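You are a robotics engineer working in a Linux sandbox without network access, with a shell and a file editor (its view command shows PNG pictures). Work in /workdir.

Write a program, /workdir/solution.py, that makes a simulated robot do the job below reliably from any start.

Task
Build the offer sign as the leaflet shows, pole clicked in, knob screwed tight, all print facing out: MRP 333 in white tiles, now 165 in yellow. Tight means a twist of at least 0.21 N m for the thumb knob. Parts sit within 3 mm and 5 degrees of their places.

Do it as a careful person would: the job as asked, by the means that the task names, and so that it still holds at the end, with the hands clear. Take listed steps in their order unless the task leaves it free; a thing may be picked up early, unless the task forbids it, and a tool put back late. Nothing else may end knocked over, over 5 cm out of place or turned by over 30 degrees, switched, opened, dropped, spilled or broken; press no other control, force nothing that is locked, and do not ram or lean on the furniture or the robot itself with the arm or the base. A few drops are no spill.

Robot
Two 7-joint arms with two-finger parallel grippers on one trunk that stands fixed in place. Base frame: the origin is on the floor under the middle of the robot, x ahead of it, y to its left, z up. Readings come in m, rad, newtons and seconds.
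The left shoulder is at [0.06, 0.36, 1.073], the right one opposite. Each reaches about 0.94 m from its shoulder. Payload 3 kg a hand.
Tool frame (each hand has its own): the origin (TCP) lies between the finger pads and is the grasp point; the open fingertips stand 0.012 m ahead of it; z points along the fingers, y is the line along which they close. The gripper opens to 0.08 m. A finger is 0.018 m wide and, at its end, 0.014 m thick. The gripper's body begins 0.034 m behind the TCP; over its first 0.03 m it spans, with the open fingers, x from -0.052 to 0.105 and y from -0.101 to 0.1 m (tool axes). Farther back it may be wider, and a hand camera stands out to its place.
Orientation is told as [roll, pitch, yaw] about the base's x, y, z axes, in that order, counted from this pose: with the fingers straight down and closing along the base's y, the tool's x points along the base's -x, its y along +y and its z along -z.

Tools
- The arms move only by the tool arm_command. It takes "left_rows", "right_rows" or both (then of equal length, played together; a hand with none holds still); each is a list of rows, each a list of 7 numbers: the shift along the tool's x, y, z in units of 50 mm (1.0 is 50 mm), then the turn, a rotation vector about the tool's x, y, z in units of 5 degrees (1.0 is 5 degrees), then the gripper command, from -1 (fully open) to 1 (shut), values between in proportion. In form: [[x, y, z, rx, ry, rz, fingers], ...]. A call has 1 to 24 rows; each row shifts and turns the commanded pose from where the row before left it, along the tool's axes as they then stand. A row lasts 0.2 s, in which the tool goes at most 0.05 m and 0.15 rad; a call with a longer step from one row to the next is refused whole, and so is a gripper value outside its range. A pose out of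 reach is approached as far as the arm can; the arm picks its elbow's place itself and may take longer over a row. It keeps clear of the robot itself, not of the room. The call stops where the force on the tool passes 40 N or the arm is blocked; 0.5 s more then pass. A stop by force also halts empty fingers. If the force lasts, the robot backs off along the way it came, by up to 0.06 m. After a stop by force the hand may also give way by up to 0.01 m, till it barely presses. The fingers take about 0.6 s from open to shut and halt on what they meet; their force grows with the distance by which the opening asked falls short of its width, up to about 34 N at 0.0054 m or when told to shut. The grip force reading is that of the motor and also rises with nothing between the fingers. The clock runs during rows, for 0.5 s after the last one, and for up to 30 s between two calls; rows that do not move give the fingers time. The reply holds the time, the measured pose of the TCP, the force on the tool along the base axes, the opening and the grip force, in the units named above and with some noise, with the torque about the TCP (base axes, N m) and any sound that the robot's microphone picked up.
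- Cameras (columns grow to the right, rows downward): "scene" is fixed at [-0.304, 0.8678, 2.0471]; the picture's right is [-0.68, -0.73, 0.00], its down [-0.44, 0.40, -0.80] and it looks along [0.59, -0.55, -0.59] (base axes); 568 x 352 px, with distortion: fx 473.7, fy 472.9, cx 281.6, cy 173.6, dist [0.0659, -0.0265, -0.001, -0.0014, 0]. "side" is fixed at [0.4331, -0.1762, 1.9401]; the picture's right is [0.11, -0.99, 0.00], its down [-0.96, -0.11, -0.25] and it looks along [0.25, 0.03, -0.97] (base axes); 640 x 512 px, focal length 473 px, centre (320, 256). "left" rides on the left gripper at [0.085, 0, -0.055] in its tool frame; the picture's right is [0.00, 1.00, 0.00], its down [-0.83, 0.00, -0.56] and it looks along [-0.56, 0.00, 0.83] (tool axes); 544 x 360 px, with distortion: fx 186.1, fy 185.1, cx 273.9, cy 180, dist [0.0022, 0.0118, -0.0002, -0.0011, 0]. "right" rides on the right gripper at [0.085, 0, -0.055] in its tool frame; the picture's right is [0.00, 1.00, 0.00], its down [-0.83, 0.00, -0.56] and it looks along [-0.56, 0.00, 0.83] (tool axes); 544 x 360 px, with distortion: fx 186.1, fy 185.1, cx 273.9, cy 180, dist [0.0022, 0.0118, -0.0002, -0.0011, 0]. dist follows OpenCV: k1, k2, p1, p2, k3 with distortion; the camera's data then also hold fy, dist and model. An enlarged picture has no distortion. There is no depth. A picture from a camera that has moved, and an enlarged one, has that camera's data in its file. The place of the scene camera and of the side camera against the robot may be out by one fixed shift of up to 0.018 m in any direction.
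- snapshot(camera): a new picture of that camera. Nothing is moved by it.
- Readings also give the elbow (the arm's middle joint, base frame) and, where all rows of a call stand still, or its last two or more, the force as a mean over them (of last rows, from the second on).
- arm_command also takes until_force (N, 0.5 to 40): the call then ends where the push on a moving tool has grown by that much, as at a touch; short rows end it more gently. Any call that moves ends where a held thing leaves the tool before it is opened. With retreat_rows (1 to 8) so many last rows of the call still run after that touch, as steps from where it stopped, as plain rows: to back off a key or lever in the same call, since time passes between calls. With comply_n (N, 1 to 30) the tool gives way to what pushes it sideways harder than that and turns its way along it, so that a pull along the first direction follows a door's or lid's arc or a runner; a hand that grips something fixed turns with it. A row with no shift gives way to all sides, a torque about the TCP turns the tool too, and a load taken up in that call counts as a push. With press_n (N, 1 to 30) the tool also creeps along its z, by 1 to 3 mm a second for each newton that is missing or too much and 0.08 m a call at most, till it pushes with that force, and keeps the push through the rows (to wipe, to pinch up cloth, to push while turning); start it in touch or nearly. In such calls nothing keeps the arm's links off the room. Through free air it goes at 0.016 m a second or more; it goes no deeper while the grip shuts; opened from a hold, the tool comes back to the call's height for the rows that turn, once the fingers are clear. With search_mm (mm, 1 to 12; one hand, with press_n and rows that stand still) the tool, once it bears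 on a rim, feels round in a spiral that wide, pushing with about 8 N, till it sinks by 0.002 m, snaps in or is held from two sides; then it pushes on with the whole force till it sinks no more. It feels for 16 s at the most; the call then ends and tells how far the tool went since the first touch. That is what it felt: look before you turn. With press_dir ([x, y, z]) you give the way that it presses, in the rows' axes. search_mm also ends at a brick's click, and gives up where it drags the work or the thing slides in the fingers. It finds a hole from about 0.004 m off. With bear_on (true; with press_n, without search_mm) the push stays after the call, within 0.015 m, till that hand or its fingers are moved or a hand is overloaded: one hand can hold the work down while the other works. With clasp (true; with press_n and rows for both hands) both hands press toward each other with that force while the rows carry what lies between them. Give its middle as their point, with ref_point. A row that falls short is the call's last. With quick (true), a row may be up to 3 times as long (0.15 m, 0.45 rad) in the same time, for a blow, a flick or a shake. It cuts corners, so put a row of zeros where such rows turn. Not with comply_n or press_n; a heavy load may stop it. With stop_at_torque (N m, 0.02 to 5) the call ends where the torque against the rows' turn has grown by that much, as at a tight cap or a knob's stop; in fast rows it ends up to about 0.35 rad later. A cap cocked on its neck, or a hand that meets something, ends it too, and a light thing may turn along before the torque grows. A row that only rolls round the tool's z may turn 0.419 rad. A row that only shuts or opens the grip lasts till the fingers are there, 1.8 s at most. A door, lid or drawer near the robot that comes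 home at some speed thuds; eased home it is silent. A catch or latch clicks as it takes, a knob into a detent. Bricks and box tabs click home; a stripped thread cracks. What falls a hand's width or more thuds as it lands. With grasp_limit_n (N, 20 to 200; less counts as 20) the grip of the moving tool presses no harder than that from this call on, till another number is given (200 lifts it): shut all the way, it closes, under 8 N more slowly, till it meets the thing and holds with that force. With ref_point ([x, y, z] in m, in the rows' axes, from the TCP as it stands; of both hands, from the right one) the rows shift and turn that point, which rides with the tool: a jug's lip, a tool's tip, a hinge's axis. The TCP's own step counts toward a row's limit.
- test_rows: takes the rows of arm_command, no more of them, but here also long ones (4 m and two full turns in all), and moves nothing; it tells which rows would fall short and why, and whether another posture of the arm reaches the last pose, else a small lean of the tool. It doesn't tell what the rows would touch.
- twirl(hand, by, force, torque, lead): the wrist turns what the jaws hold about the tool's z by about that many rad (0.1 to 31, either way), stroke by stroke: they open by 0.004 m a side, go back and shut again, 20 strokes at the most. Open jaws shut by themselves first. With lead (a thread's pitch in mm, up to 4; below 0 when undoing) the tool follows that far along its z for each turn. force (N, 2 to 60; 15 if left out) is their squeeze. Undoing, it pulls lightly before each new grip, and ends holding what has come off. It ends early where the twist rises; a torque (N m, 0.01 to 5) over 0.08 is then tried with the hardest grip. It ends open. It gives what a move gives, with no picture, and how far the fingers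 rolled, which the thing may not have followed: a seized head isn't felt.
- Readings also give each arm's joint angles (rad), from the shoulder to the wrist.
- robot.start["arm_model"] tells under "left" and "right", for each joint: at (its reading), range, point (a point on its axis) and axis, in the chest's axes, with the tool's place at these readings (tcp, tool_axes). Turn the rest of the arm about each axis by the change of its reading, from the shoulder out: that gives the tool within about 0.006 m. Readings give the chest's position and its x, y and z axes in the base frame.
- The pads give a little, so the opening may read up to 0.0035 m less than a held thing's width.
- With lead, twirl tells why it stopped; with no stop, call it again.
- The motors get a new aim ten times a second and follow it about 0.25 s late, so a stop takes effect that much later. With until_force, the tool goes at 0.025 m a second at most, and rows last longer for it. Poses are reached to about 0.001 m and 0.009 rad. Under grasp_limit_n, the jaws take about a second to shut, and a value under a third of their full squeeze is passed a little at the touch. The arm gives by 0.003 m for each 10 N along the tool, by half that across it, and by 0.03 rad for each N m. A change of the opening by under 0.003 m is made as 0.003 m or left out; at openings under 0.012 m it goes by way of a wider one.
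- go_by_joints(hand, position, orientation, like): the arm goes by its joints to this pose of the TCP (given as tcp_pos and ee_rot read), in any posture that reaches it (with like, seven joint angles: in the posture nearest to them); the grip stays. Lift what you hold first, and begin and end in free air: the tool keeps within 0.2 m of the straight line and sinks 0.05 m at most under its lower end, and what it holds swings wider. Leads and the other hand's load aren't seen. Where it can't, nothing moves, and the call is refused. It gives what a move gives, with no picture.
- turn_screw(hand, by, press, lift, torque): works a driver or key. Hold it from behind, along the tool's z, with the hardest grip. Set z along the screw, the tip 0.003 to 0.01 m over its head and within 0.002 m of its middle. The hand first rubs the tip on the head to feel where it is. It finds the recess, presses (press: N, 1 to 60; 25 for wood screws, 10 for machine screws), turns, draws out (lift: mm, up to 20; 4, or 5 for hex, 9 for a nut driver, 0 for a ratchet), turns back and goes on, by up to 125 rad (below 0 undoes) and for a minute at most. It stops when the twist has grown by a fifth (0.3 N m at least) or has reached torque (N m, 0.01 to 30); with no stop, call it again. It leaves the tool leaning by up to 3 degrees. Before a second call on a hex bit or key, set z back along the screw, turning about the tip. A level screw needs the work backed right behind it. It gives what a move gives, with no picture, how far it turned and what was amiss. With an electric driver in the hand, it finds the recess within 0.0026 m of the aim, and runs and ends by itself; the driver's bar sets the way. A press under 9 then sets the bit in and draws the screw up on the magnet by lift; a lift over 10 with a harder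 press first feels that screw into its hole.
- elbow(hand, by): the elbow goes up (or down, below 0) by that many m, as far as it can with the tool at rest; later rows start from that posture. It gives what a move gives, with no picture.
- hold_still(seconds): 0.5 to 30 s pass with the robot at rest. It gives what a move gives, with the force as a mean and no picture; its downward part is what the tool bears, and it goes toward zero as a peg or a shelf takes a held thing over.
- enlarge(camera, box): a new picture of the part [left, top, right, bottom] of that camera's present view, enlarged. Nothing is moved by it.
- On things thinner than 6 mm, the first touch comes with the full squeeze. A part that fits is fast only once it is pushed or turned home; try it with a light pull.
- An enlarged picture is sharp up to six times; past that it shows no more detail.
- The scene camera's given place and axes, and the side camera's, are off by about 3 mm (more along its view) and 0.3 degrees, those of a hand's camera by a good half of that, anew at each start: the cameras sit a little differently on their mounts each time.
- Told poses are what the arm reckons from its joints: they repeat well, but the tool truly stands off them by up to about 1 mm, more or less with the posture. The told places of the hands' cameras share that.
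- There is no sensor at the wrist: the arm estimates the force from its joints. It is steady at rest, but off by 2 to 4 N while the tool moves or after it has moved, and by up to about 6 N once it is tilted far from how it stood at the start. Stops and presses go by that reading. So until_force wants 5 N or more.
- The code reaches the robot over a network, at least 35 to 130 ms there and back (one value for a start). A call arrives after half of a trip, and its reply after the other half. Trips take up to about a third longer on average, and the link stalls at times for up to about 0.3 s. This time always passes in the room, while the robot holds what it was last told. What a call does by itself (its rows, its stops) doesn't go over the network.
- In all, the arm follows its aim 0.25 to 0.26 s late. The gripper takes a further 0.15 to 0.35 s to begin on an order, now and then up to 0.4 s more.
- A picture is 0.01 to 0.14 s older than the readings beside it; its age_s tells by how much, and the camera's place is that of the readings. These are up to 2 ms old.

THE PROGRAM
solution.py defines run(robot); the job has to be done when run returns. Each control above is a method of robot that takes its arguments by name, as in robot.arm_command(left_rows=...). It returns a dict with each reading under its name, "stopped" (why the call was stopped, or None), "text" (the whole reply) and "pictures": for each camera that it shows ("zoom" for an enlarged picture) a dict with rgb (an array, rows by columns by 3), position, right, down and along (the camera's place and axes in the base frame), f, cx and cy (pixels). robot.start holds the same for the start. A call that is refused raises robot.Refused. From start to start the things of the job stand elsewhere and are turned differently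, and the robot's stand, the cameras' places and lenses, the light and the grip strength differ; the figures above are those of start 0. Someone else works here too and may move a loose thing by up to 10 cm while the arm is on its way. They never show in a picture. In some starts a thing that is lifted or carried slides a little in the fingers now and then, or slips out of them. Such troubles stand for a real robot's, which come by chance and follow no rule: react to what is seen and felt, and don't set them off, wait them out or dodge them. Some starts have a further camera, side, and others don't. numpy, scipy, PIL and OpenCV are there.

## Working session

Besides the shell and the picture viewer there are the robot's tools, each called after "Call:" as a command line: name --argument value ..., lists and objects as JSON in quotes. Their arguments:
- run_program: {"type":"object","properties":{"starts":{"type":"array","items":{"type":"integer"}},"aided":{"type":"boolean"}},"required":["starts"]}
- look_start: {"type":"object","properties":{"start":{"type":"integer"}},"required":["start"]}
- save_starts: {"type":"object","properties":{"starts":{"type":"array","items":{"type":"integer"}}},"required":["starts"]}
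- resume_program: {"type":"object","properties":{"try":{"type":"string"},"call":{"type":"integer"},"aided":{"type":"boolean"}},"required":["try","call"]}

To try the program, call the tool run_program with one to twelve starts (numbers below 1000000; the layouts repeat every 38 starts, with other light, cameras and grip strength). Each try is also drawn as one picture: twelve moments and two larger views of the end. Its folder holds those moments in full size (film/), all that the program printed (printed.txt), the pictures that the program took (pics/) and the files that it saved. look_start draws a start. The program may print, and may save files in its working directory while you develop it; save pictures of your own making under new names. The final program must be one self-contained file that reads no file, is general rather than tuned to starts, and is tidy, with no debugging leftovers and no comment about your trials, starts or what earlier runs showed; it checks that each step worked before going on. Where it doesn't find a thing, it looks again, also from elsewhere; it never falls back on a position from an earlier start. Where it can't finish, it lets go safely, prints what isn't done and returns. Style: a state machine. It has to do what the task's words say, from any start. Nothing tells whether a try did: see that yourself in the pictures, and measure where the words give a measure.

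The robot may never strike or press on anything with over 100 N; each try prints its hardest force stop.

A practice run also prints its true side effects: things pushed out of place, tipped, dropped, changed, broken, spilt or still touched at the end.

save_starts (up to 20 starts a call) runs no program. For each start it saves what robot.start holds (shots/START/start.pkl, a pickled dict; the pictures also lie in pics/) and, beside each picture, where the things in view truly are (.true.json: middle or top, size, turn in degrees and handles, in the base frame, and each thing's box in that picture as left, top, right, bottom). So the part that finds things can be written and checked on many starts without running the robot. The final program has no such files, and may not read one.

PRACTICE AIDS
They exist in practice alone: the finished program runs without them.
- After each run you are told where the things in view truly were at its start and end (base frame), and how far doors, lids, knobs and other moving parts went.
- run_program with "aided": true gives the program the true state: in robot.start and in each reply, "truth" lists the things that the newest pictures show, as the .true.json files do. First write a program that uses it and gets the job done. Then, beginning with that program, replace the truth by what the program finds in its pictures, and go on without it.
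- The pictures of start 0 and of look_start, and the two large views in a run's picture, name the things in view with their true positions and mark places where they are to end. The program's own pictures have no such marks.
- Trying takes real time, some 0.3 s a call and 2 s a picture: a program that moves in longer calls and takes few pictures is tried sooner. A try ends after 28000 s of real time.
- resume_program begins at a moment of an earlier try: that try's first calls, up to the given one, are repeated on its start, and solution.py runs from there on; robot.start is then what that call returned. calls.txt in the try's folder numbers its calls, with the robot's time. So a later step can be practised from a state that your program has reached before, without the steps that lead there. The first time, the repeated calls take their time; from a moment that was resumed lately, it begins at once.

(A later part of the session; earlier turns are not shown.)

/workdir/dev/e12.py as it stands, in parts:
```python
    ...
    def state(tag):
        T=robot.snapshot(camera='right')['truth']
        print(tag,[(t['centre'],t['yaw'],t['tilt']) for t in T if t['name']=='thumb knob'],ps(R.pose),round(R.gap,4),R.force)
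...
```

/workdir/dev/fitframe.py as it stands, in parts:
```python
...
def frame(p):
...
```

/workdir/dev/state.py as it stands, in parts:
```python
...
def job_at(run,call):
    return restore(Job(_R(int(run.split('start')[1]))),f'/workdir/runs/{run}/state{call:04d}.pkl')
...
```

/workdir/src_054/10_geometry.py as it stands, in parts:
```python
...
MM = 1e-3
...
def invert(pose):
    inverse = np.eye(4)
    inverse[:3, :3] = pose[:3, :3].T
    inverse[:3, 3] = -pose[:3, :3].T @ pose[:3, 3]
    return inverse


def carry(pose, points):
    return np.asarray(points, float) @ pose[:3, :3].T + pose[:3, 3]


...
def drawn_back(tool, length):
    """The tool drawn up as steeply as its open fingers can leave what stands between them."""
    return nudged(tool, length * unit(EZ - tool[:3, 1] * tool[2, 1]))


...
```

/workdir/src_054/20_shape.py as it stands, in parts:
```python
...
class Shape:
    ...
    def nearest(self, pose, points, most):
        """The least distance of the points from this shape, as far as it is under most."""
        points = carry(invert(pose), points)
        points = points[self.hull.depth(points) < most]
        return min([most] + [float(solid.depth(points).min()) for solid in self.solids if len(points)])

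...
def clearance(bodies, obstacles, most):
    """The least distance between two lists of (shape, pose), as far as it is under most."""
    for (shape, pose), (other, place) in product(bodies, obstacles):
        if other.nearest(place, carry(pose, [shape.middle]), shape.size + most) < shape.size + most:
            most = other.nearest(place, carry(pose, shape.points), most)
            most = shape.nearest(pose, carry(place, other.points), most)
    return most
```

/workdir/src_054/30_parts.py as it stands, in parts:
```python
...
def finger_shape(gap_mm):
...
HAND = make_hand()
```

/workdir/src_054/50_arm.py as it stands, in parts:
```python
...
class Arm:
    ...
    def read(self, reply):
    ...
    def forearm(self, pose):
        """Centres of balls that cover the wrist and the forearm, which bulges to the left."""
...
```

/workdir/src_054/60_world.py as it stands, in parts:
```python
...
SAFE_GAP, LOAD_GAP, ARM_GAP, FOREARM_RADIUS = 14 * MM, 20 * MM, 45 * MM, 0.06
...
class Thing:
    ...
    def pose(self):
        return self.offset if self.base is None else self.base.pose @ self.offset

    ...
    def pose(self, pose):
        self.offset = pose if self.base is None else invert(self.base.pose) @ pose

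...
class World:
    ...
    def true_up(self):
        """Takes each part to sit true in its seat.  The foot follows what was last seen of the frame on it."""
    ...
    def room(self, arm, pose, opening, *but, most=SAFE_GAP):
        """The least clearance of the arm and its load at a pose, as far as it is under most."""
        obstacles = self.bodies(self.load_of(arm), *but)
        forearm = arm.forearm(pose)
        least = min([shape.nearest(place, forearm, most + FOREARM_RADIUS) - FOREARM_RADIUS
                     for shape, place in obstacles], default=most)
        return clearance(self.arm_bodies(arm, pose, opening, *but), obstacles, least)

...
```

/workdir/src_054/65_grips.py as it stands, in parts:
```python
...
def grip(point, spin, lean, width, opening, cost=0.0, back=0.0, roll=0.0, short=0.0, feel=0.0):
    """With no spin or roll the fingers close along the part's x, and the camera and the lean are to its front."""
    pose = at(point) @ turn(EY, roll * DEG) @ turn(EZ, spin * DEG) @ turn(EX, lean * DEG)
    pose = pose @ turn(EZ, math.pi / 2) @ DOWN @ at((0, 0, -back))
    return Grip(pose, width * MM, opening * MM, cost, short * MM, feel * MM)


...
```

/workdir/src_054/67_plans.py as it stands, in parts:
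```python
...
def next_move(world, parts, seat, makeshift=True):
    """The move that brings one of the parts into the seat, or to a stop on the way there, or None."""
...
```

```bash
cd /workdir && cat ed.py; cat dev/drops.py; cat src/67_plans.py | sed -n 1,283p
```

```text
def sub(f,a,b,n=1):
    f='/workdir/'+f; s=open(f).read(); assert s.count(a)>=1,(f,a); open(f,'w').write(s.replace(a,b) if n==0 else s.replace(a,b,n))
def block(f,start,end,new):
    """replaces from the text start up to (not including) the text end"""
    f='/workdir/'+f; s=open(f).read(); i=s.index(start); j=s.index(end,i+1) if end else len(s); open(f,'w').write(s[:i]+new+s[j:])
# practice only: opens the fingers in mid-carry, to exercise the recovery
import zlib as _zlib
_D={'armed':None,'todo':None}
DROP_WEIGHTS=[1,1,1,1,1,1,1,1,1,1,1]; DROP_COUNT=3
_carry=Job.carry
def carry_(self):
    if _D['todo'] is None:
        _D['rng']=np.random.default_rng(_zlib.crc32(self.arms[0].robot.start['pictures']['left']['rgb'].tobytes())); p=np.array(DROP_WEIGHTS,float)
        todo=sorted(_D['rng'].choice(11,DROP_COUNT,replace=False,p=p/p.sum()).tolist()); log('DROPS',todo); _D['todo']=[self.steps[n] for n in todo]
    if self.step in _D['todo']: _D['todo'].remove(self.step); _D['armed']=self.move.arm; _D['left']=int(_D['rng'].integers(2,13))
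    try: return _carry(self)
    finally: _D['armed']=None
carry_.__name__='carry'; Job.carry=carry_
_route=World.route
def route(self,arm,goal):
    way=_route(self,arm,goal)
    if _D['armed'] is arm:
        rows=sum(max(distance(a,b)/.04,arm.turning(a,b)/.125)+1 for a,b in zip([arm.aim,*way],way)); _D['left']=min(_D['left'],max(1,int(rows*.8)))
        log('      route rows %.0f'%rows,[(p[:3,3]/MM).round(0).tolist() for p in [arm.aim,*way]])
    return way
World.route=route
_follow=Arm.follow
def follow(self,poses,*a,**k):
    if _D['armed'] is not self: return _follow(self,poses,*a,**k)
    if len(poses)<_D['left']: _D['left']-=len(poses); return _follow(self,poses,*a,**k)
    _D['armed']=None; n=_D['left']; poses=poses[:n+2]
    steps=[invert(a)@b for a,b in zip([self.aim,*poses],poses)]; wide=1-2*min(self.gap+.012,.08)/.08
    rows=[[*s[:3,3]/.05,*rotation_between(np.eye(4),s)/(5*DEG),wide if i>=n-2 else 1] for i,s in enumerate(steps)]
    self.call('arm_command',**{self.side+'_rows':np.array(rows).tolist()})
    r=self.read(self.call('arm_command',**{self.side+'_rows':[[0,0,0,0,0,0,1]]})); self.aim=poses[-1]
    log('   FORCED DROP at',poses[min(n,len(poses)-1)][:3,3]/MM,'gap',self.gap); return dict(r,stopped='the held thing left the tool')
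Arm.follow=follow
_give_up=Job.give_up
def give_up(self):
    r=_give_up(self)
    if self.step not in self.steps[3:]: return r
    log('   SKIPPED',self.step.name)
    for part in self.candidates(self.step):
        if part.fallen: part.attach(None,None); part.digit='x'; part.sure=True
    gone=self.step; self.steps.remove(gone)
    if gone.digit=='3' and sum(len(self.candidates(s)) for s in self.steps[-3:-2])<sum(s.digit=='3' and not self.done(s) for s in self.steps): return r
    return self.choose
give_up.__name__='give_up'; Job.give_up=give_up


# ---------------------------------------------------------------------------
# Plans: which arm moves a part with which grip, and where it stops on the way.
# ---------------------------------------------------------------------------

MOST_LEAN, MOST_CANT, MOST_CHECKS = 61 * DEG, 0.12, 2500

# offset: the part's end pose in the axes of the seat's base.  With no seat the part is just laid on the table.
Move = namedtuple("Move", "cost arm part grip seat offset")


def strain(arm, poses, rise, least_spare=10 * MM, most_cant=MOST_CANT):
    """How hard it is for the arm to stand at each pose and to rise from it; infinite where it cannot."""
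    lean, cant, twist = np.arccos(np.clip(-poses[..., 2, 2], -1, 1)), abs(poses[..., 2, 1]), abs(arm.twist(poses))
    spare = np.minimum(arm.spare_reach(poses), arm.spare_reach(shift(z=rise) @ poses))
    cost = 12 * np.maximum(0.04 - spare, 0) + np.maximum(twist - TWIST_RANGE + 0.3, 0) + 0.02 * twist + 0.3 * lean + cant
    for failed in arm.failures:
        there = np.linalg.norm(poses[..., :3, 3] - failed[:3, 3], axis=-1) < 0.02
        cost = cost + 0.6 * (there & (np.sum(poses[..., :3, :3] * failed[:3, :3], axis=(-1, -2)) > 1 + 2 * math.cos(8 * DEG)))
    joints_allow = (spare > least_spare) & (twist < TWIST_RANGE) & (arm.cock(poses) < MOST_COCK)
    return np.where((lean < MOST_LEAN) & (cant < most_cant) & joints_allow, cost, np.inf)


def clear_of_table(world, poses):
    """A quick test for many poses: whether the hand stays above the table or in front of it."""
    local = invert(world.station.pose) @ poses
    back, height = (local[..., axis, :3] @ HAND.corners.T + local[..., axis, 3:] for axis in (1, 2))
    return ((height > 0) | (back < TABLE_FRONT * MM)).all(axis=-1)


def roomy(world, arm, pose, opening, *but):
    """Whether the hand has room at this pose, and on its way there from above."""
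    return all(world.room(arm, drawn_back(pose, length), opening, *but) > 0.4 * MM for length in (0, 0.012, 0.025))


class Relay:
    """The ways to bring a part into one of the goals, at once or from stop to stop.

    Its tables hold the cost of taking the part and of putting it down, by place, arm, grip and spin.
    Place 0 is where the part is.  Whether the hand has room is checked only along the cheapest way."""

    def __init__(self, world, part, stops, goals, grips):
        self.world, self.part, self.seats = world, part, [None, *stops, *goals]
        self.ends = np.array([seat in goals for seat in self.seats])
        holder = part.base if part.base in world.arms else None
        self.grips = [holder.grip._replace(pose=invert(part.offset), cost=0.0), *grips] if holder else grips
        self.spins = np.array(spins_of(part.shape))
        self.places = np.array([part.pose, *(seat.goal(seat.offsets[0]) for seat in self.seats[1:])])
        self.tools = self.places[:, None, None] @ self.spins @ np.array([each.pose for each in self.grips])[:, None]
        cants = np.array([[0.35 if holder and each is self.grips[0] else MOST_CANT] for each in self.grips])
        put = np.stack([strain(arm, self.tools, goals[0].entry + 0.012, most_cant=cants) for arm in world.arms], axis=1)
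        take = put.copy()
        take[0] = [strain(arm, self.tools[0], part.lift, 4 * MM, 0.6) for arm in world.arms]
        take += 1 + np.array([each.cost for each in self.grips])[:, None]
        put[0] = take[self.ends] = np.inf
        for place, (tools, seat) in enumerate(zip(self.tools, self.seats)):
            sunk = ~clear_of_table(world, tools)
            take[place][:, sunk] = put[place][:, sunk] = np.inf
            if seat and seat.entry:
                put[place][:, [each.short > seat.entry for each in self.grips]] = np.inf
        self.tables, self.checked = {"take": take, "put": put}, set()
        if holder:
            in_hand = (0, world.arms.index(holder), 0, 0)
            take[0], take[in_hand] = np.inf, 0.0
            self.checked.add(("take", in_hand))

    def cheapest(self):
        """The cost of the cheapest way, and its entries in the tables."""
        take, put = self.tables["take"], self.tables["put"]
        takes, puts = take.min(axis=3), put.min(axis=3)
        ahead, before = np.where(self.ends, 0.0, np.inf), None
        while not np.array_equal(ahead, before):
            onward = puts + ahead[:, None, None]
            totals = takes + onward.min(axis=0)
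            ahead, before = np.minimum(ahead, totals.min(axis=(1, 2))), ahead
        place, entries = 0, []
        while 0 < ahead[place] < np.inf:
            hand = np.unravel_index(totals[place].argmin(), totals[place].shape)
            entries.append(("take", (place, *hand, take[place][hand].argmin())))
            place = onward[(slice(None), *hand)].argmin()
            entries.append(("put", (place, *hand, put[place][hand].argmin())))
        return ahead[0], entries

    def has_room(self, kind, index):
        place, arm, number, spin = index
        each = self.grips[number]
        short = 0.0 if kind == "take" else each.short if self.seats[place].entry else 2 * MM
        tool = drawn_back(raised(self.tools[place, number, spin], short), each.feel / 2 * (place == 0))
        with self.world.supposing():
            self.part.attach(None, raised(self.places[place], short))
            return roomy(self.world, self.world.arms[arm], tool, each.opening if kind == "take" else each.width + RELEASE)

    def first_move(self):
        for _ in range(MOST_CHECKS):
            cost, entries = self.cheapest()
            if not entries:
                break
            unchecked = [entry for entry in (entries[0], *entries[:0:-1]) if entry not in self.checked]
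            if not unchecked:
                (_, arm, number, taken), (place, _, _, put) = entries[0][1], entries[1][1]
                each, seat = self.grips[number], self.seats[place]
                return Move(cost, self.world.arms[arm], self.part, each._replace(pose=self.spins[taken] @ each.pose),
                            seat, seat.offsets[0] @ self.spins[put] @ invert(self.spins[taken]))
            kind, index = unchecked[0]
            self.checked.add((kind, index))
            if not self.has_room(kind, index):
                self.tables[kind][index] = np.inf
        return None


def store_stops(world, part):
    """The free places in the holders in which a part can wait to be taken anew."""
    shape, stands = part.shape, [((0, 0, 0), 0)]
    base, places = {WHITE_TILE: (world.rack, RACK_WHITE + RACK_YELLOW), YELLOW_TILE: (world.rack, RACK_YELLOW),
                    PLATE: (world.holder, [HOLDER_PLATE]), DISC: (world.holder, [HOLDER_DISC, HOLDER_PLATE]),
                    POLE: (world.holder, [HOLDER_POLE])}.get(shape, (None, []))
    if shape is PLATE:
        stands += [((55, 0, 22.5), 90), ((-55, 0, 22.5), -90)]
    seats = [Seat(base, shape, at(place) @ turn(EZ, spin) @ turn(EY, roll * DEG) @ invert(at(tip)),
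                  SOCKET_DEPTH if shape is POLE else SLOT_DEPTH, tip)
             for place, (tip, roll), spin in product(places, stands, (0, math.pi) if shape in CARDS else (0,))]
    return [seat for seat in seats if world.clear_for(part, seat.goal(seat.offsets[0]), base)]


def free_spots(world, part):
    """The freest spots of the table: one for each arm, and one for both."""
    others = world.bodies(part, world.station)
    spots = world.table_spots(np.arange(-0.3, 0.9, 0.04), (-0.055, -0.015, 0.025))
    gaps = np.array([clearance([(KNOB, shift(*spot))], others, part.shape.size + 0.05) for spot in spots])
    spans = [np.linalg.norm(spots - arm.shoulder, axis=1) for arm in world.arms]
    return spots[list({np.argmax(gaps - 0.25 * span) for span in (*spans, np.maximum(*spans) * 2)})]


def off_the_edge(world, shape, pose):
    """The pose, moved back as far as need be for the shape to lie well within the table's edge."""
    front = carry(invert(world.station.pose) @ pose, shape.corners)[:, 1].min()
    return nudged(pose, world.station.pose[:3, 1] * max(TABLE_FRONT * MM + 0.015 - front, 0))


def table_stops(world, part):
    """Ways to lay a part down on the table."""
    rests = ways_to_rest(part.shape, part.shape is KNOB or part.shape is FRAME and tilt_of(part.pose) > 45 * DEG)
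    poses = [off_the_edge(world, part.shape, shift(*spot) @ rest) for spot in free_spots(world, part) for rest in rests]
    return [world.bare_place(part.shape, pose) for pose in poses if world.clear_for(part, raised(pose, 6 * MM))]


def next_move(world, parts, seat, makeshift=True):
    """The move that brings one of the parts into the seat, or to a stop on the way there, or None."""
    usual = GRIPS[seat.shape]
    stages = [(usual, []), (usual, [table_stops if seat.shape is KNOB else store_stops])]
    if makeshift:
        stages.append((usual + MAKESHIFTS[seat.shape], [store_stops, table_stops]))
    for grips, kinds in stages:
        moves = [Relay(world, part, [stop for kind in kinds for stop in kind(world, part)], [seat], grips).first_move()
                 for part in parts]
        if any(moves):
            return min(filter(None, moves), key=lambda move: move.cost)
    return None


def clearing_move(world, parts, plan):
    """A move that sets the frame, the disc or the plate aside, if the plan for the parts works without it; or None."""
    loose = [thing for thing in (world.frame, world.disc, world.plate) if thing not in parts and thing.root is not world.foot]
    hindering = []
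    for group in [*combinations(loose, 1), *combinations(loose, 2)]:
        with world.supposing():
            for thing in group:
                thing.attach(None, None)
            if not set(group) & set(hindering) and plan():
                hindering += group
    for thing in hindering:
        stops = table_stops(world, thing)
        move = stops and Relay(world, thing, [], stops, GRIPS[thing.shape] + MAKESHIFTS[thing.shape]).first_move()
        if move:
            return move
    return next(filter(None, (fishing_move(world, thing) for thing in hindering)), None)


def rough_grips(part, chance):
    """Random tool poses whose pads have all of the part between them in one of its directions, give or take a turn.

    Also gives the openings that they need, and how poor their hold is."""
    shape = part.shape
    low, high = shape.corners.min(axis=0), shape.corners.max(axis=0)
    body = chance.uniform(low, high, (600, 3))
    body = np.vstack([body[shape.depth(np.eye(4), body) < 0], shape.points[thinned(np.arange(len(shape.points)), 300)]])
    angles = np.c_[chance.choice(ALL_ROUND, 4000) + chance.normal(0, 3, 4000), chance.uniform(-1, 1, (4000, 2)) * (32, 52)]
    tools = np.tile(DOWN, (4000, 1, 1))
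    tools[:, :3, :3] = Rotation.from_euler("ZXY", angles, degrees=True).as_matrix() @ DOWN[:3, :3]
    axes = part.pose[:3, :3].T @ tools[:, :3, :3]
    points = chance.choice(shape.points, 4000) - (axes @ chance.uniform((-5, 0, -2), (5, 0, 8), (4000, 3))[..., None])[..., 0] * MM
    local = (body - points[:, None]) @ axes
    between = (abs(local[..., 0]) < 7.5 * MM) & (abs(local[..., 2] - 2 * MM) < 7.5 * MM)
    nearest = abs(axes[..., 1]).argmax(axis=1)
    (first, last), (start, end) = ((values.min(axis=1, where=between, initial=1), values.max(axis=1, where=between, initial=-1))
                                   for values in (local[..., 1], body.T[nearest]))
    tools[:, :3, 3] = carry(part.pose, points + axes[..., 1] * (first + last)[:, None] / 2)
    skews, openings = np.arccos(abs(axes[..., 1]).max(axis=1)), last - first + chance.uniform(4, 12, 4000) * MM
    good = (skews < 35 * DEG) & (end - start > 0.85 * (high - low)[nearest]) & (openings < FULL_OPENING)
    return tools[good], openings[good], skews[good] + len(body) / 100 / between[good].sum(axis=1)


def squared(offset):
    """A part's pose in the tool's axes, once the pads have turned its nearest axis onto the line on which they close."""
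    axis = max(np.vstack([offset[:3, :3].T, -offset[:3, :3].T]), key=lambda each: each[1])
    return turn(unit(np.cross(axis, EY)), math.acos(min(axis[1], 1.0))) @ offset


def fishing_move(world, part, seed=0):
    """A move that gets hold of a part anyhow, so that it can be laid down in the open; or None."""
    chance = np.random.default_rng(seed)
    tools, openings, costs = (np.concatenate(column) for column in zip(*(rough_grips(part, chance) for _ in range(12))))
    fingers = finger_shape(2).points[finger_shape(2).points[:, 2] > -0.03]
    fingers = fingers[thinned(np.arange(len(fingers)), 120)]
    points = (fingers + np.sign(fingers * EY) * (openings[:, None, None] / 2 - MM)) @ np.swapaxes(tools[:, :3, :3], 1, 2)
    points += tools[:, None, :3, 3]
    gaps = np.min([shape.depth(place, points).min(axis=1) for shape, place in world.bodies()
                   if shape.nearest(place, [part.middle], 0.2) < part.shape.size + 0.06], axis=0)
    costs += np.where((gaps > 0) & clear_of_table(world, tools), np.maximum(1 - gaps / (3 * MM), 0), np.inf)
    costs = costs + [strain(arm, tools, part.lift, 4 * MM, 0.6) for arm in world.arms]
    for side, number in zip(*np.unravel_index(np.argsort(costs, axis=None)[:MOST_CHECKS], costs.shape)):
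        arm, tool, opening = world.arms[side], tools[number], openings[number]
        if costs[side, number] < np.inf and roomy(world, arm, tool, opening) and all(
                world.room(arm, tool, gap, part) > 0 for gap in np.arange(opening - 0.012, 0, -0.012)):
            each = Grip(invert(part.pose) @ tool, opening - 4 * MM, opening, MAKESHIFT, 0.0, 2 * MM)
            return Move(costs[side, number], arm, part, each, None, None)
    return None


def laying_stand(world, arm):
    """The arm's pose with its load just above a roomy spot of the table: the frame upright, any other part flat."""
    part, stands = world.load_of(arm), []
    others = world.bodies(part, world.station)
    for spot, yaw, lean in product(free_spots(world, part), ALL_ROUND, range(-45, 46, 15)):
        pose = turn(EZ, yaw * DEG) @ turn(EY, lean * DEG) @ DOWN @ part.offset
        heights = carry(pose, part.shape.corners)[:, 2]
        pose = nudged(pose, spot + 0.022 * EZ - np.append(carry(pose, part.shape.middle)[:2], heights.min()))
        pose = off_the_edge(world, part.shape, pose)
        cost = 3 * tilt_of(pose) if part.shape is FRAME else 12 * np.ptp(heights)
        cost -= 20 * clearance([(part.shape, pose)], others, 0.05)
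        pose = pose @ invert(part.offset)
        stands.append((cost + strain(arm, pose, 0.02) + arm.length(arm.pose, pose), pose))
    for cost, pose in sorted(stands, key=lambda stand: stand[0]):
        if cost < math.inf and world.room(arm, raised(pose, -0.012), min(arm.gap + RELEASE, FULL_OPENING)) > 3 * MM:
            return pose
    raise NoWay(f"there is no room to lay the {part.name} down")


def twirl_stand(arms, knob):
    """The arm that best turns a knob whose seat is at this pose, and its upright pose for that."""
    pose = shift(*knob[:3, 3]) @ at((0, 0, KNOB_LOOSE + KNOB_GRASP)) @ DOWN
    arm = max(arms, key=lambda arm: arm.spare_reach(pose))
    return arm, nudged(pose, rotation=-arm.twist(pose) * EZ)


def pressing_stand(world, card):
    """An arm, and its pose with the shut fingertips on the top of a card."""
    top, stands = carry(card.pose, (0, 0, card.shape.corners[:, 2].max())), []
    for arm, each in product(world.arms, GRIPS[card.shape]):
        pose = card.pose @ each.pose
        tips = carry(pose, finger_shape(0).corners)
        pose = nudged(pose, top - tips[tips[:, 2] < tips[:, 2].min() + 0.3 * MM].mean(axis=0))
        stands.append((strain(arm, pose, 0.02, 4 * MM) + distance(arm.pose, pose) + angle_between(arm.pose, pose), arm, pose))
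    for cost, arm, pose in sorted(stands, key=lambda stand: stand[0]):
        if cost < math.inf and roomy(world, arm, pose, 0.0, card):
            return arm, pose
    raise NoWay(f"no hand can press the {card.name} home")


def foot_pulls(world):
    """The free level shifts of the foot after which a hand can turn the knob, the best first."""
    foot, pulls = world.foot, []
    others = world.bodies(world.station, *world.family(foot))
    for pull in product(np.arange(0, -0.13, -0.008), (0, 0.02, -0.02), [0.0]):
        way = [(FOOT, nudged(foot.pose, np.array(pull) * share)) for share in (0.25, 0.5, 0.75, 1)]
        end, length = way[-1][1], float(np.linalg.norm(pull))
        overhang = max(TABLE_FRONT * MM - carry(invert(world.station.pose) @ end, FOOT.corners)[:, 1].min(), 0)
        if not length or overhang < 0.02 and clearance(way, others, 0.01) > 0.007:
            knob = end @ at(POLE_IN_FOOT) @ at(FRAME_ON_POLE) @ at(KNOB_ON_FRAME)
            bother = 13 * length + 0.2 * bool(length) + 4 * abs(pull[1]) + 30 * overhang
            pulls.append((float(strain(*twirl_stand(world.arms, knob), 0.006)) + bother, pull))
    return [np.array(pull) for cost, pull in sorted(pulls) if cost < math.inf]
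```

```bash
cd /workdir && grep -n -B12 -A3 "SETBACK" runs/047_start246/log.txt | cut -c1-220 | head -70; grep -h "SETBACK" runs/04[479]_*/log.txt | sed 's/row [0-9]*/row N/; s/height.*//' | cut -c1-90 | sort | uniq -c | sort -rn | head -30
```

```text
26-      o013 find knob 0.44 [712.6 -265.2 884.0] h6.0 t0.0  err [ 0.6 -0.2  0. ] h-82 tilt0 11s
27-      o014 find knob 0.65 [712.2 -265.0 884.0] h6.0 t0.0  err [0.2 0.  0. ] h-82 tilt0 5s
28-      look_for knob True 0.67  err [ 0.2 -0.1 -0. ] h-82 tilt0
29-#43 87s/303s approach right pole  lean 20 cost 1.27 -> foot
30-      o015 fit pole 0.81 moved [-0.  -0.4  0.4] 0.5deg  err [ 0.2 -0.3  1.4] h-0 tilt0 
31-      o016 fit pole 0.71 moved [-0.   0.   0.2] 0.1deg  err [ 0.2 -0.3  1.6] h-0 tilt0 
32-#49 97s/311s grasp 
33-      gap 15.8
34-#55 104s/317s carry 
35-      way [[709, 116, 203], [645, 111, 219], [504, 86, 189], [304, 82, 233], [298, 82, 221]]
36-       right arm_command #58 ['stopped in row 3 (right hand): the held thing left the tool;'] [0.4, -0.6, 0.9] 0.0
37-      go failed right [ 710.6   86.4 1097.2] miss [   2.8 -156.2  -21. ] 33.2deg spare 38 twist 90 swing [ -2.4 -19.9   0. ] q [0.35, 0.47, 0.15, 1.45, -0.35, 1.14, -1.83]
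38:   SETBACK the right arm was stopped: stopped in row 3 (right hand): the held thing left the tool; the commanded pose is now the measured one 
39-#58 110s/329s recover 
40-#60 112s/331s search pole
41-      o017 fit pole 0.14 moved [-1.  -0.8 -6.2] 1.9deg  err [ 55.7 136.6  88.4] h-7 tilt90 FAILED
--
75-       right arm_command #134 ['heard: snap'] [-9.4, -3.4, 28.1] 0.0158
76-      press 30 {} [-1.  -0.3 -1.1] ["right joints allow a turn about the tool's z of: [3.665, -2.967]", 'heard: snap']
77-#136 331s/626s release 
78-#138 334s/629s verify 
79-      o031 fit foot 0.51 moved [-0.4  0.   0.1] 0.4deg  err [0.4 0.7 0.4] h0 tilt0 
80-      o032 fit pole 0.57 moved [-0.2  0.3  1. ] 1.1deg  err [-0.   0.9  0.8] h90 tilt0 
81-      misfit 0.4 1.0 1.1
82-#139 334s/629s approach left frame  lean 10 cost 1.72 -> pole
83-      o033 fit frame 0.66 moved [-0.1 -0.1 -0.6] 0.2deg  err [-0.  -0.2  0.5] h0 tilt0 
84-      o034 fit frame 0.64 moved [ 0.1 -0.2  0.2] 0.1deg  err [ 0.1 -0.3  0.6] h0 tilt0 
85-#148 352s/642s grasp 
86-       left arm_command #154 ['stopped in row 3 (left hand): touch; the commanded pose now '] [-1.7, -0.2, 0.0] 0.0464
87:   SETBACK the fingers met something over the frame 
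88-#155 358s/646s recover 
89-#159 363s/649s search frame
90-      o035 fit frame 0.07 moved [0.2 0.5 1.7] 2.4deg  err [-156.2   18.8   68.9] h160 tilt0 FAILED
91-      o036 find frame 0.53 [807.5 64.9 876.0] h-166.9 t0.0  err [ 0.5 -0.1  0.5] h0 tilt0 4s
92-      o037 find frame 0.60 [807.2 64.5 876.0] h-166.8 t0.0  err [ 0.2 -0.5  0.5] h0 tilt0 2s
93-      look_for frame True 0.62  err [ 0.3 -0.5  0.4] h0 tilt0
94-#167 375s/665s approach left frame  lean 10 cost 2.30 -> pole
95-      o038 fit frame 0.67 moved [1.  0.7 1. ] 0.3deg  err [1.3 0.2 1.4] h0 tilt0 
96-      o039 fit frame 0.62 moved [-0.2 -0.1 -0.1] 0.1deg  err [1.1 0.1 1.3] h0 tilt0 
97-#173 388s/673s grasp 
98-       left arm_command #179 ['stopped in row 3 (left hand): touch; the commanded pose now '] [-1.2, -0.7, 1.2] 0.0464
99:   SETBACK the fingers met something over the frame 
100-#180 394s/677s recover 
101-#184 399s/680s search frame
102-      o040 fit frame 0.06 moved [-1.   0.7  6.6] 2.1deg  err [-157.4   19.    73.9] h160 tilt0 FAILED
103-      o041 find frame 0.53 [807.8 64.8 876.0] h-166.9 t0.0  err [ 0.7 -0.2  0.5] h0 tilt0 4s
104-      o042 find frame 0.55 [807.2 65.6 876.0] h-166.8 t0.0  err [0.2 0.6 0.5] h0 tilt0 2s
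105-      look_for frame True 0.57  err [-0.1  0.2  0.4] h0 tilt0
106-#193 416s/700s approach left frame  lean 10 cost 2.31 -> pole
107-      o043 fit frame 0.66 moved [ 0.1 -0.5  0.2] 0.1deg  err [ 0.1 -0.3  0.6] h0 tilt0 
108-      o044 fit frame 0.63 moved [0.2 0.2 0.3] 0.2deg  err [ 0.2 -0.1  0.9] h0 tilt0 
109-#198 424s/705s grasp 
110-       left arm_command #204 ['stopped in row 4 (left hand): touch; the commanded pose now '] [0.7, -0.9, 1.1] 0.0464
111:   SETBACK the fingers met something over the frame 
112-#205 431s/710s recover 
113-#209 436s/712s search frame
114-      o045 fit frame 0.06 moved [-0.8  1.1  5.8] 1.6deg  err [-157.2   19.4   73.1] h161 tilt0 FAILED
115-      o046 find frame 0.53 [808.0 64.8 876.0] h-166.8 t0.0  err [ 1.  -0.2  0.5] h0 tilt0 4s
116-      o047 find frame 0.61 [806.9 64.7 876.0] h-166.8 t0.0  err [-0.2 -0.3  0.5] h0 tilt0 2s
117-      look_for frame True 0.63  err [ 0.1 -0.3  0.2] h0 tilt0
118-#217 446s/728s approach left frame  lean 10 cost 2.90 -> pole
119-      o048 fit frame 0.64 moved [1.1 0.3 1.3] 0.2deg  err [1.2 0.1 1.5] h0 tilt0 
120-      o049 fit frame 0.60 moved [-0.1 -0.  -0.3] 0.1deg  err [1.1 0.  1.2] h0 tilt0 
121-#223 459s/736s grasp 
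122-       left arm_command #229 ['stopped in row 3 (left hand): touch; the commanded pose now '] [-1.0, -0.6, 1.7] 0.0464
123:   SETBACK the fingers met something over the frame 
124-#230 466s/740s recover 
125-#234 470s/743s search frame
126-      o050 fit frame 0.06 moved [0.4 0.4 6.9] 2.7deg  err [-157.    18.7   74.1] h162 tilt0 FAILED
     14    SETBACK the disc did not go in 
     11    SETBACK the right arm was stopped: stopped in row N (right hand): the held thing left t
      7    SETBACK no hand can bring the frame to its place 
      6    SETBACK the left arm was stopped: stopped in row N (left hand): the held thing left the
      6    SETBACK no hand can bring the knob to its place 
      5    SETBACK the frame is not where it was 
      4    SETBACK the white tile did not go in 
      4    SETBACK the fingers met something over the frame 
      3    SETBACK the foot is not where it was 
      3    SETBACK no hand can bring the yellow tile to its place 
      2    SETBACK the pole did not go in 
      2    SETBACK the left arm was stopped: stopped in row N (left hand): the force on the tool c
      1    SETBACK the yellow tile is the other way round 
      1    SETBACK the yellow tile did not go in 
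      1    SETBACK the white tile is the other way round 
      1    SETBACK the white tile does not sit home 
      1    SETBACK the right arm was stopped: stopped in row N (right hand): the force on the tool
      1    SETBACK the right arm fell short 
      1    SETBACK the name plate is the other way round 
      1    SETBACK the name plate did not go in 
      1    SETBACK the left arm has no free way 
      1    SETBACK the fingers met something over the white tile 
      1    SETBACK the disc does not sit home 
      1    SETBACK arm_command was refused: row N steps farther than a row can; nothing moved 
```

```bash
cd /workdir && sed -n 126,160p runs/047_start246/log.txt | cut -c1-240; cat src/65_grips.py; ls runs/047_start246/film runs/054_start284/film; grep -n "approach.*frame" -A8 runs/034_start94/log.txt runs/032_start56/log.txt | cut -c1-200 | head -40
```

```text
      o050 fit frame 0.06 moved [0.4 0.4 6.9] 2.7deg  err [-157.    18.7   74.1] h162 tilt0 FAILED
      o051 find frame 0.53 [807.6 64.8 876.0] h-166.8 t0.0  err [-0.4 -0.2  0.5] h0 tilt0 4s
      o052 find frame 0.54 [807.1 65.1 876.0] h-166.8 t0.0  err [-1.   0.2  0.5] h0 tilt0 2s
      look_for frame True 0.57  err [-0.9  0.1  0.3] h0 tilt0
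#243 487s/763s approach left frame  lean 10 cost 2.91 -> pole
      o053 fit frame 0.65 moved [ 0.2 -0.4  0.2] 0.1deg  err [-0.6 -0.4  0.5] h0 tilt0 
      o054 fit frame 0.66 moved [0.2 0.1 0. ] 0.2deg  err [-0.5 -0.2  0.6] h0 tilt0 
#248 496s/768s grasp 
      gap 24.1
#252 500s/771s carry 
      way [[319, 178, 123], [308, 182, 123], [315, 184, 185], [294, 38, 342], [297, 82, 249]]
#257 520s/802s align 
      o055 fit pole 0.73 moved [ 0.4 -0.1 -0.1] 0.3deg  err [ 0.5  0.4 -0.4] h90 tilt0 
      o056 held frame 1 0.66/0.66/0.29 moved [ 0.2 -0.1  0. ] 0.3deg  err [1.4 0.1 0.1] h0 tilt0
#265 526s/809s insert 
      height -0.3 [-0.6 -2.1  5.7]
#267 532s/816s release 
#269 536s/819s verify 
      o057 fit pole 0.60 moved [-0.2  0.1 -0. ] 0.4deg  err [ 0.3  0.2 -0.3] h90 tilt0 
      o058 fit frame 0.63 moved [ 1.1 -0.7 -0.9] 1.0deg  err [ 0.9 -0.6  0.3] h0 tilt1 
      misfit 1.3 -0.9 1.0
#270 536s/820s approach right knob  lean 20 cost 1.22 -> frame
      o059 fit knob 0.71 moved [-0.2 -0.1  0.4] 0.0deg  err [-0.  -0.2  0.4] h-82 tilt0 
      o060 fit knob 0.80 moved [-0.  -0.1  0.1] 0.0deg  err [-0.1 -0.4  0.5] h-82 tilt0 
#278 552s/831s grasp 
      gap 27.0
#286 561s/838s carry 
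      way [[650, 84, 43], [650, 84, 84], [406, 112, 249], [298, 83, 229]]
#289 568s/847s align 
      o061 fit frame 0.48 moved [-0.2  0.4 -0.7] 1.1deg  err [-0.2 -0.3  0.5] h0 tilt1 
      o062 side 0.59 bias [-0.2 -0.3  1. ] span 274 slant 60 yaw -72
      o063 stud 0.55 [ 0.5 -0.5 -1.1]
      o064 held knob 2 0.71/0.71/0.64 moved [-0.1 -0.1  0.1] 0.2deg  err [-0.  -0.3  0.3] h-82 tilt0
#299 578s/859s start_knob 
      height 6.2 [-0.3  2.9  3.1]


# ---------------------------------------------------------------------------
# Grips: the usual ones, and makeshifts for parts that have fallen.
# ---------------------------------------------------------------------------

MAKESHIFT = 2.5
KNOB_GRASP, KNOB_LOOSE = 21.0, 6.0
ALL_ROUND = range(-180, 180, 15)

# pose: the tool in the part's axes.  short: how far above the end of a slot the part has to be let go.
# feel: how far past the pose the fingertips feel for what the part lies on.
Grip = namedtuple("Grip", "pose width opening cost short feel")


def grip(point, spin, lean, width, opening, cost=0.0, back=0.0, roll=0.0, short=0.0, feel=0.0):
    """With no spin or roll the fingers close along the part's x, and the camera and the lean are to its front."""
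    pose = at(point) @ turn(EY, roll * DEG) @ turn(EZ, spin * DEG) @ turn(EX, lean * DEG)
    pose = pose @ turn(EZ, math.pi / 2) @ DOWN @ at((0, 0, -back))
    return Grip(pose, width * MM, opening * MM, cost, short * MM, feel * MM)


def tip_depth(lean):
    """How many mm the fingertips reach below the TCP when the fingers lean by so many degrees."""
    sine, cosine = abs(math.sin(lean * DEG)), math.cos(lean * DEG)
    return max(5.5 * sine + 12 * cosine, 8.9 * sine + 9.3 * cosine)


def edge_grips(width, height, opening):
    """A tile in a row is held by the upper ends of its sides, so that the fingers clear its neighbours."""
    return [grip((0, 2.5 - 12 * math.sin(lean * DEG), height - 8 + tip_depth(lean)), 0, lean, width - 1, opening,
                 (abs(lean - 28) - lean) / 100, short=9) for lean in (28, 21, 35, 42, 49)]


def face_grips(point, cost=0.0, back=0.0, leans=range(-45, 46, 9), short=0.0):
    """A card is pinched by its faces, with the TCP drawn back from the point along the fingers."""
    return [grip(point, spin, way * lean, 3.5, 16, cost, back, short=short)
            for spin, way in ((90, 1), (270, -1)) for lean in leans]


def knob_grips():
    """Round its head: from above, from the side of the boss, or with the very tips of the fingers."""
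    above = [((0, 0, KNOB_GRASP), lean, 0, 0.0) for lean in (0, 10, 20, 27, 34, 40)]
    aside = [((0, 0, 17), lean, 2.5, 0.2) for lean in (40, 50)]
    below = [((0, 0, 11), lean, 2.5, 0.2) for lean in (130, 140)]
    tips = [((0, 0, 17), lean, 8, 0.8) for lean in (30, 35, 40, 45, 52, 59)]
    return [grip(point, 0, side * lean, 27.2, 46, cost, back)
            for point, lean, back, cost in above + aside + below + tips for side in {1, -1}]


def tip_grips(x, z, roll, width, thickness=3.8, cost=0.0):
    """A part that lies flat is taken across its width with the fingertips."""
    grips, hover = [], 0.6 + thickness / 3.8
    for face, tilt, (spin, way) in product((1, -1), (0, 20, -20, 31, -31, 38, -38, 46, -46), ((0, 1), (180, -1))):
        point = (x, face * (thickness / 2 - hover - tip_depth(tilt)), z)
        grips.append(grip(point, spin, way * face * (90 - tilt), width - 1, min(width + 9, 79.5), MAKESHIFT + cost,
                          roll=roll, short=9 * (thickness < 5), feel=hover + 1.4))
    return grips


def card_makeshifts(width, height):
    """Across a card that lies flat, and by the faces at any corner or side of one that stands or leans."""
    grips = []
    for span, length, roll in ((width, height, 0), (height, width, 90)):
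        for inset, cost in ((length / 2, 0.0), (11, 0.1), (1.5, 0.5)) if span < 72 else ():
            for along in {length / 2 - inset, inset - length / 2}:
                grips += tip_grips(*((along, height / 2) if roll else (0, height / 2 + along)), roll, span, cost=cost)
    for x, z in set(product((-1, 0, 1), repeat=2)) - {(0, 0)}:
        leans = [lean for lean in ALL_ROUND if abs(wrapped(lean * DEG - math.atan2(x, z))) < 62 * DEG]
        grips += face_grips((x * (width / 2 - 3), 0, height / 2 + z * (height / 2 - 3)), MAKESHIFT, leans=leans, short=9)
    return grips


GRIPS = {
    FOOT: [grip((0, 0, 40), spin, lean, 25.5, 50) for spin in (0, 90, 270) for lean in range(-30, 31, 10)],
    POLE: [grip((0, 0, 158), 0, lean, 16, 40) for lean in range(-40, 41, 10)],
    FRAME: [grip((0, 0, 110), 180, lean, 23.7, 46) for lean in (-17, -9, 0, 10, 20)]
           + [grip((0, 0, 110), 0, lean, 23.7, 46, 0.6) for lean in (17, 9, 0, -10, -20)]
           + [grip((0, -6.8, 112), spin, lean, 37.3, 56, 0.8) for spin in (90, 270) for lean in range(-27, 28, 9)],
    KNOB: knob_grips(),
    YELLOW_TILE: edge_grips(40, 61, 42.7) + face_grips((0, 0, 58), 0.5),
    WHITE_TILE: edge_grips(30, 43, 38) + face_grips((0, 0, 42), 0.5),
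    PLATE: [each for x in (0, 12, -12, 25, -25, -38) for each in face_grips((x, 0, 42), abs(x) / 100)],
    DISC: face_grips((0, 0, 55), back=16),
}
MAKESHIFTS = {
    POLE: [each for z, cost in ((125, 0.0), (158, 0.1), (85, 0.1), (50, 0.3), (15, 0.8))
           for each in tip_grips(0, z, 0, 17, 16, cost)],
    FRAME: [grip(point, spin, lean, 23.7, 42, MAKESHIFT)
            for point, spin, lean in product(((0, 0, 110), (0, 3, 85)), (0, 180), ALL_ROUND)]
           + [grip(point, spin, lean, 2.9, 21, MAKESHIFT + 1, short=math.inf)
              for point, spin, lean in product(((-105.5, -63, 26), (-105.5, -4, 40), (105.5, -4, 40)), (0, 180), ALL_ROUND)],
    KNOB: [grip((0, 0, 17), 0, lean, 27.2, 42, MAKESHIFT, back) for lean in ALL_ROUND for back in (1, 8)],
    YELLOW_TILE: card_makeshifts(40, 61),
    WHITE_TILE: card_makeshifts(30, 43),
    PLATE: card_makeshifts(110, 45),
    DISC: [each for roll in (0, 22, -22, 44, -44) for each in tip_grips(0, 55, roll, 72, cost=abs(roll) / 100)]
          + face_grips((0, 0, 55), MAKESHIFT, 27, range(-135, 136, 15), 9) + face_grips((0, 0, 4), MAKESHIFT, 0, range(120, 241, 15)),
}
runs/047_start246/film:
00_0s.png
01_55s.png
02_87s.png
03_118s.png
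04_184s.png
05_237s.png
06_338s.png
07_416s.png
08_516s.png
09_725s.png
10_951s.png
11_1117s.png

runs/054_start284/film:
00_0s.png
01_69s.png
02_95s.png
03_137s.png
04_200s.png
05_252s.png
06_363s.png
07_452s.png
08_732s.png
09_1001s.png
10_1114s.png
11_1300s.png
runs/034_start94/log.txt:58:#94 161s/388s approach left frame  lean 10 cost 1.74 -> pole
runs/034_start94/log.txt-59-      o025 fit frame 0.60 moved [-0.3  1.3  0.5] 0.1deg  err [0.4 0.8 0.7] h0 tilt0 
runs/034_start94/log.txt-60-      o026 fit frame 0.61 moved [-0.  -0.5  0.2] 0.1deg  err [0.4 0.3 0.9] h0 tilt0 
runs/034_start94/log.txt-61-#103 179s/405s grasp 
runs/034_start94/log.txt-62-       left arm_command #109 ['stopped in row 3 (left hand): touch; the commanded pose now '] [-0.1, -0.7, 2.0] 0.0461
runs/034_start94/log.txt-63-   SETBACK the fingers met something over the frame 
runs/034_start94/log.txt-64-#110 186s/412s recover 
runs/034_start94/log.txt-65-#114 190s/415s search frame
runs/034_start94/log.txt-66-      o027 fit frame 0.07 moved [-0.8  1.7  5.5] 2.1deg  err [-155.1   19.1   72. ] h161 tilt0 FAILED
--
runs/034_start94/log.txt:71:#126 214s/449s approach left frame  lean 10 cost 2.32 -> pole
runs/034_start94/log.txt-72-      o031 fit frame 0.59 moved [ 1.7 -0.   0.6] 0.1deg  err [2.  0.8 1.4] h0 tilt0 
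runs/034_start94/log.txt-73-      o032 fit frame 0.55 moved [-0.1  0.2 -0.2] 0.0deg  err [1.9 1.  1.3] h0 tilt0 
runs/034_start94/log.txt-74-#132 226s/459s grasp 
runs/034_start94/log.txt-75-      gap 23.5
runs/034_start94/log.txt-76-#137 232s/467s carry 
runs/034_start94/log.txt-77-   SETBACK the left arm has no free way 
runs/034_start94/log.txt-78-#137 232s/470s recover 
runs/034_start94/log.txt-79-      replan True station cost 1.16
```

```bash
cd /workdir && sed -n 180,222p src/30_parts.py; ls runs/047_start246/state*.pkl | head -20 | xargs -n1 basename | tr '\n' ' '; cat > v/d246.py <<'E'
exec(open('/workdir/dev/state.py').read())
for call in (139,167,193,217,243):
    job=job_at('047_start246',call); w=job.world; w.true_up()
    m=next_move(w,[w.frame],job.steps[1].seat)
    tool=w.frame.pose@m.grip.pose
    print(call,m.arm.side,'%.2f'%m.cost,tool[:3,3]/MM,'x',tool[:3,0],'z',tool[:3,2],[ '%.1f'%(w.room(m.arm,drawn_back(tool,l),m.grip.opening)/MM) for l in (0,.012,.025)])
    for t in (w.pole,w.frame,w.station):
        print('    ',t.name,'hand %.1f'%(clearance([(HAND,tool)],[t.body],.03)/MM),'fingers %.1f'%(clearance([(finger_shape(46),tool)],[t.body],.03)/MM),'forearm %.1f'%((t.shape.nearest(t.pose,m.arm.forearm(tool),.1)-FOREARM_RADIUS)/MM))
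    print('     stud top in tool',carry(invert(tool)@w.pole.pose,(0,0,.181))/MM)
E
python3 v/d246.py
```

```text
    return [nudged(pose, -np.append(carry(pose, shape.middle)[:2], carry(pose, shape.corners)[:, 2].min()))
            for pose in poses]


def finger_marks(gap):
    """The edges by which the fingers show in the hand's own camera, in tool axes."""
    shape = Shape(1.5)
    for side in (-1, 1):
        for ends in (((8.82, 9.43, 8.0), (8.82, 9.43, -4.5)), ((8.82, 14.33, 8.0), (8.82, 14.33, -4.5)),
                     ((8.82, 2, 9.3), (8.82, 13, 9.3)), ((8.82, 2, -5.82), (8.82, 8.5, -5.82)),
                     ((-8.82, 2, -5.82), (-8.82, 7, -5.82)), ((7.5, 8, -6.33), (-7.5, 8, -6.33)),
                     ((9, 8.9, -7.7), (9, 17.07, -20)), ((-9, 8.6, -7.5), (-9, 13.06, -16)),
                     ((9, 16.58, -7.7), (9, 24.94, -20))):
            shape.line(*[(x, side * (gap / MM / 2 + y), z) for x, y, z in ends])
    shape.box((-18, 18), (-102, 102), (-105, -34), edges=False)
    return shape


@lru_cache(maxsize=None)
def finger_shape(gap_mm):
    shape = Shape(4.0)
    for side in (-1, 1):
        inner = side * gap_mm / 2
        pad = [(-8.9, -6), (8.9, -6), (8.9, 9.3), (5.5, 12), (-5.5, 12), (-8.9, 9.3)]
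        shape.prism(pad, 1, inner, inner + side * 14.3)
        shank = [(8, -6), (15.6, -6), (26.5, -23), (26.5, -34), (10, -34)]
        shape.prism([(inner + side * y, z) for y, z in shank], 0, -9.5, 9.5)
    shape.box((-18, 18), (-102, 102), (-105, -34), edges=False)
    return shape


def make_hand():
    """The gripper's body with its camera and wrist, in tool axes, and a little air round it."""
    shape = Shape(9.0)
    shape.box((-22, 22), (-106, 106), (-109, -30))
    shape.box((-56, -18), (-20, 20), (-84, -39))
    shape.prism([(67, -41), (110, -41), (110, -83), (28, -104), (18, -81)], 1, -17, 17)
    shape.cylinder((0, 0), 49, -200, -101)
    shape.box((-24, 24), (-88, -40), (-152, -105))
    return shape


HAND = make_hand()
state0004.pkl state0010.pkl state0016.pkl state0023.pkl state0028.pkl state0033.pkl state0037.pkl state0043.pkl state0060.pkl state0076.pkl state0095.pkl state0108.pkl state0138.pkl state0139.pkl state0159.pkl state0167.pkl state0184.pkl state0193.pkl state0209.pkl state0217.pkl 139 left 1.72 [807.2   64.91 986.53] x [-0.96 -0.23 -0.17] z [ 0.17  0.04 -0.98] ['0.6', '4.5', '5.6']
     pole hand 16.2 fingers 30.0 forearm 40.0
     frame hand 16.8 fingers 0.6 forearm 40.0
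     station hand 30.0 fingers 30.0 forearm 40.0
     stud top in tool [ 72.91  43.08 -96.79]
167 left 2.30 [807.27  64.56 985.88] x [0.96 0.22 0.17] z [ 0.17  0.04 -0.98] ['0.6', '4.5', '5.6']
     pole hand 15.0 fingers 30.0 forearm 40.0
     frame hand 16.8 fingers 0.6 forearm 40.0
     station hand 30.0 fingers 30.0 forearm 40.0
     stud top in tool [-72.7  -43.13 -97.62]
193 left 2.31 [806.91  65.16 985.82] x [-0.96 -0.22 -0.18] z [ 0.17  0.04 -0.98] ['0.6', '4.5', '5.6']
     pole hand 15.7 fingers 30.0 forearm 40.0
     frame hand 16.8 fingers 0.6 forearm 40.0
     station hand 30.0 fingers 30.0 forearm 40.0
     stud top in tool [ 72.42  42.67 -97.6 ]
217 left 2.90 [807.16  64.73 985.74] x [0.96 0.22 0.17] z [ 0.17  0.04 -0.98] ['0.6', '4.5', '5.6']
     pole hand 14.9 fingers 30.0 forearm 40.0
     frame hand 16.8 fingers 0.6 forearm 40.0
     station hand 30.0 fingers 30.0 forearm 40.0
     stud top in tool [-72.73 -43.11 -97.58]
243 left 2.91 [807.15  65.02 985.73] x [-0.96 -0.22 -0.17] z [ 0.17  0.04 -0.98] ['0.6', '4.5', '5.6']
     pole hand 16.0 fingers 30.0 forearm 40.0
     frame hand 16.8 fingers 0.6 forearm 40.0
     station hand 30.0 fingers 30.0 forearm 40.0
     stud top in tool [ 72.64  42.92 -97.67]
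```

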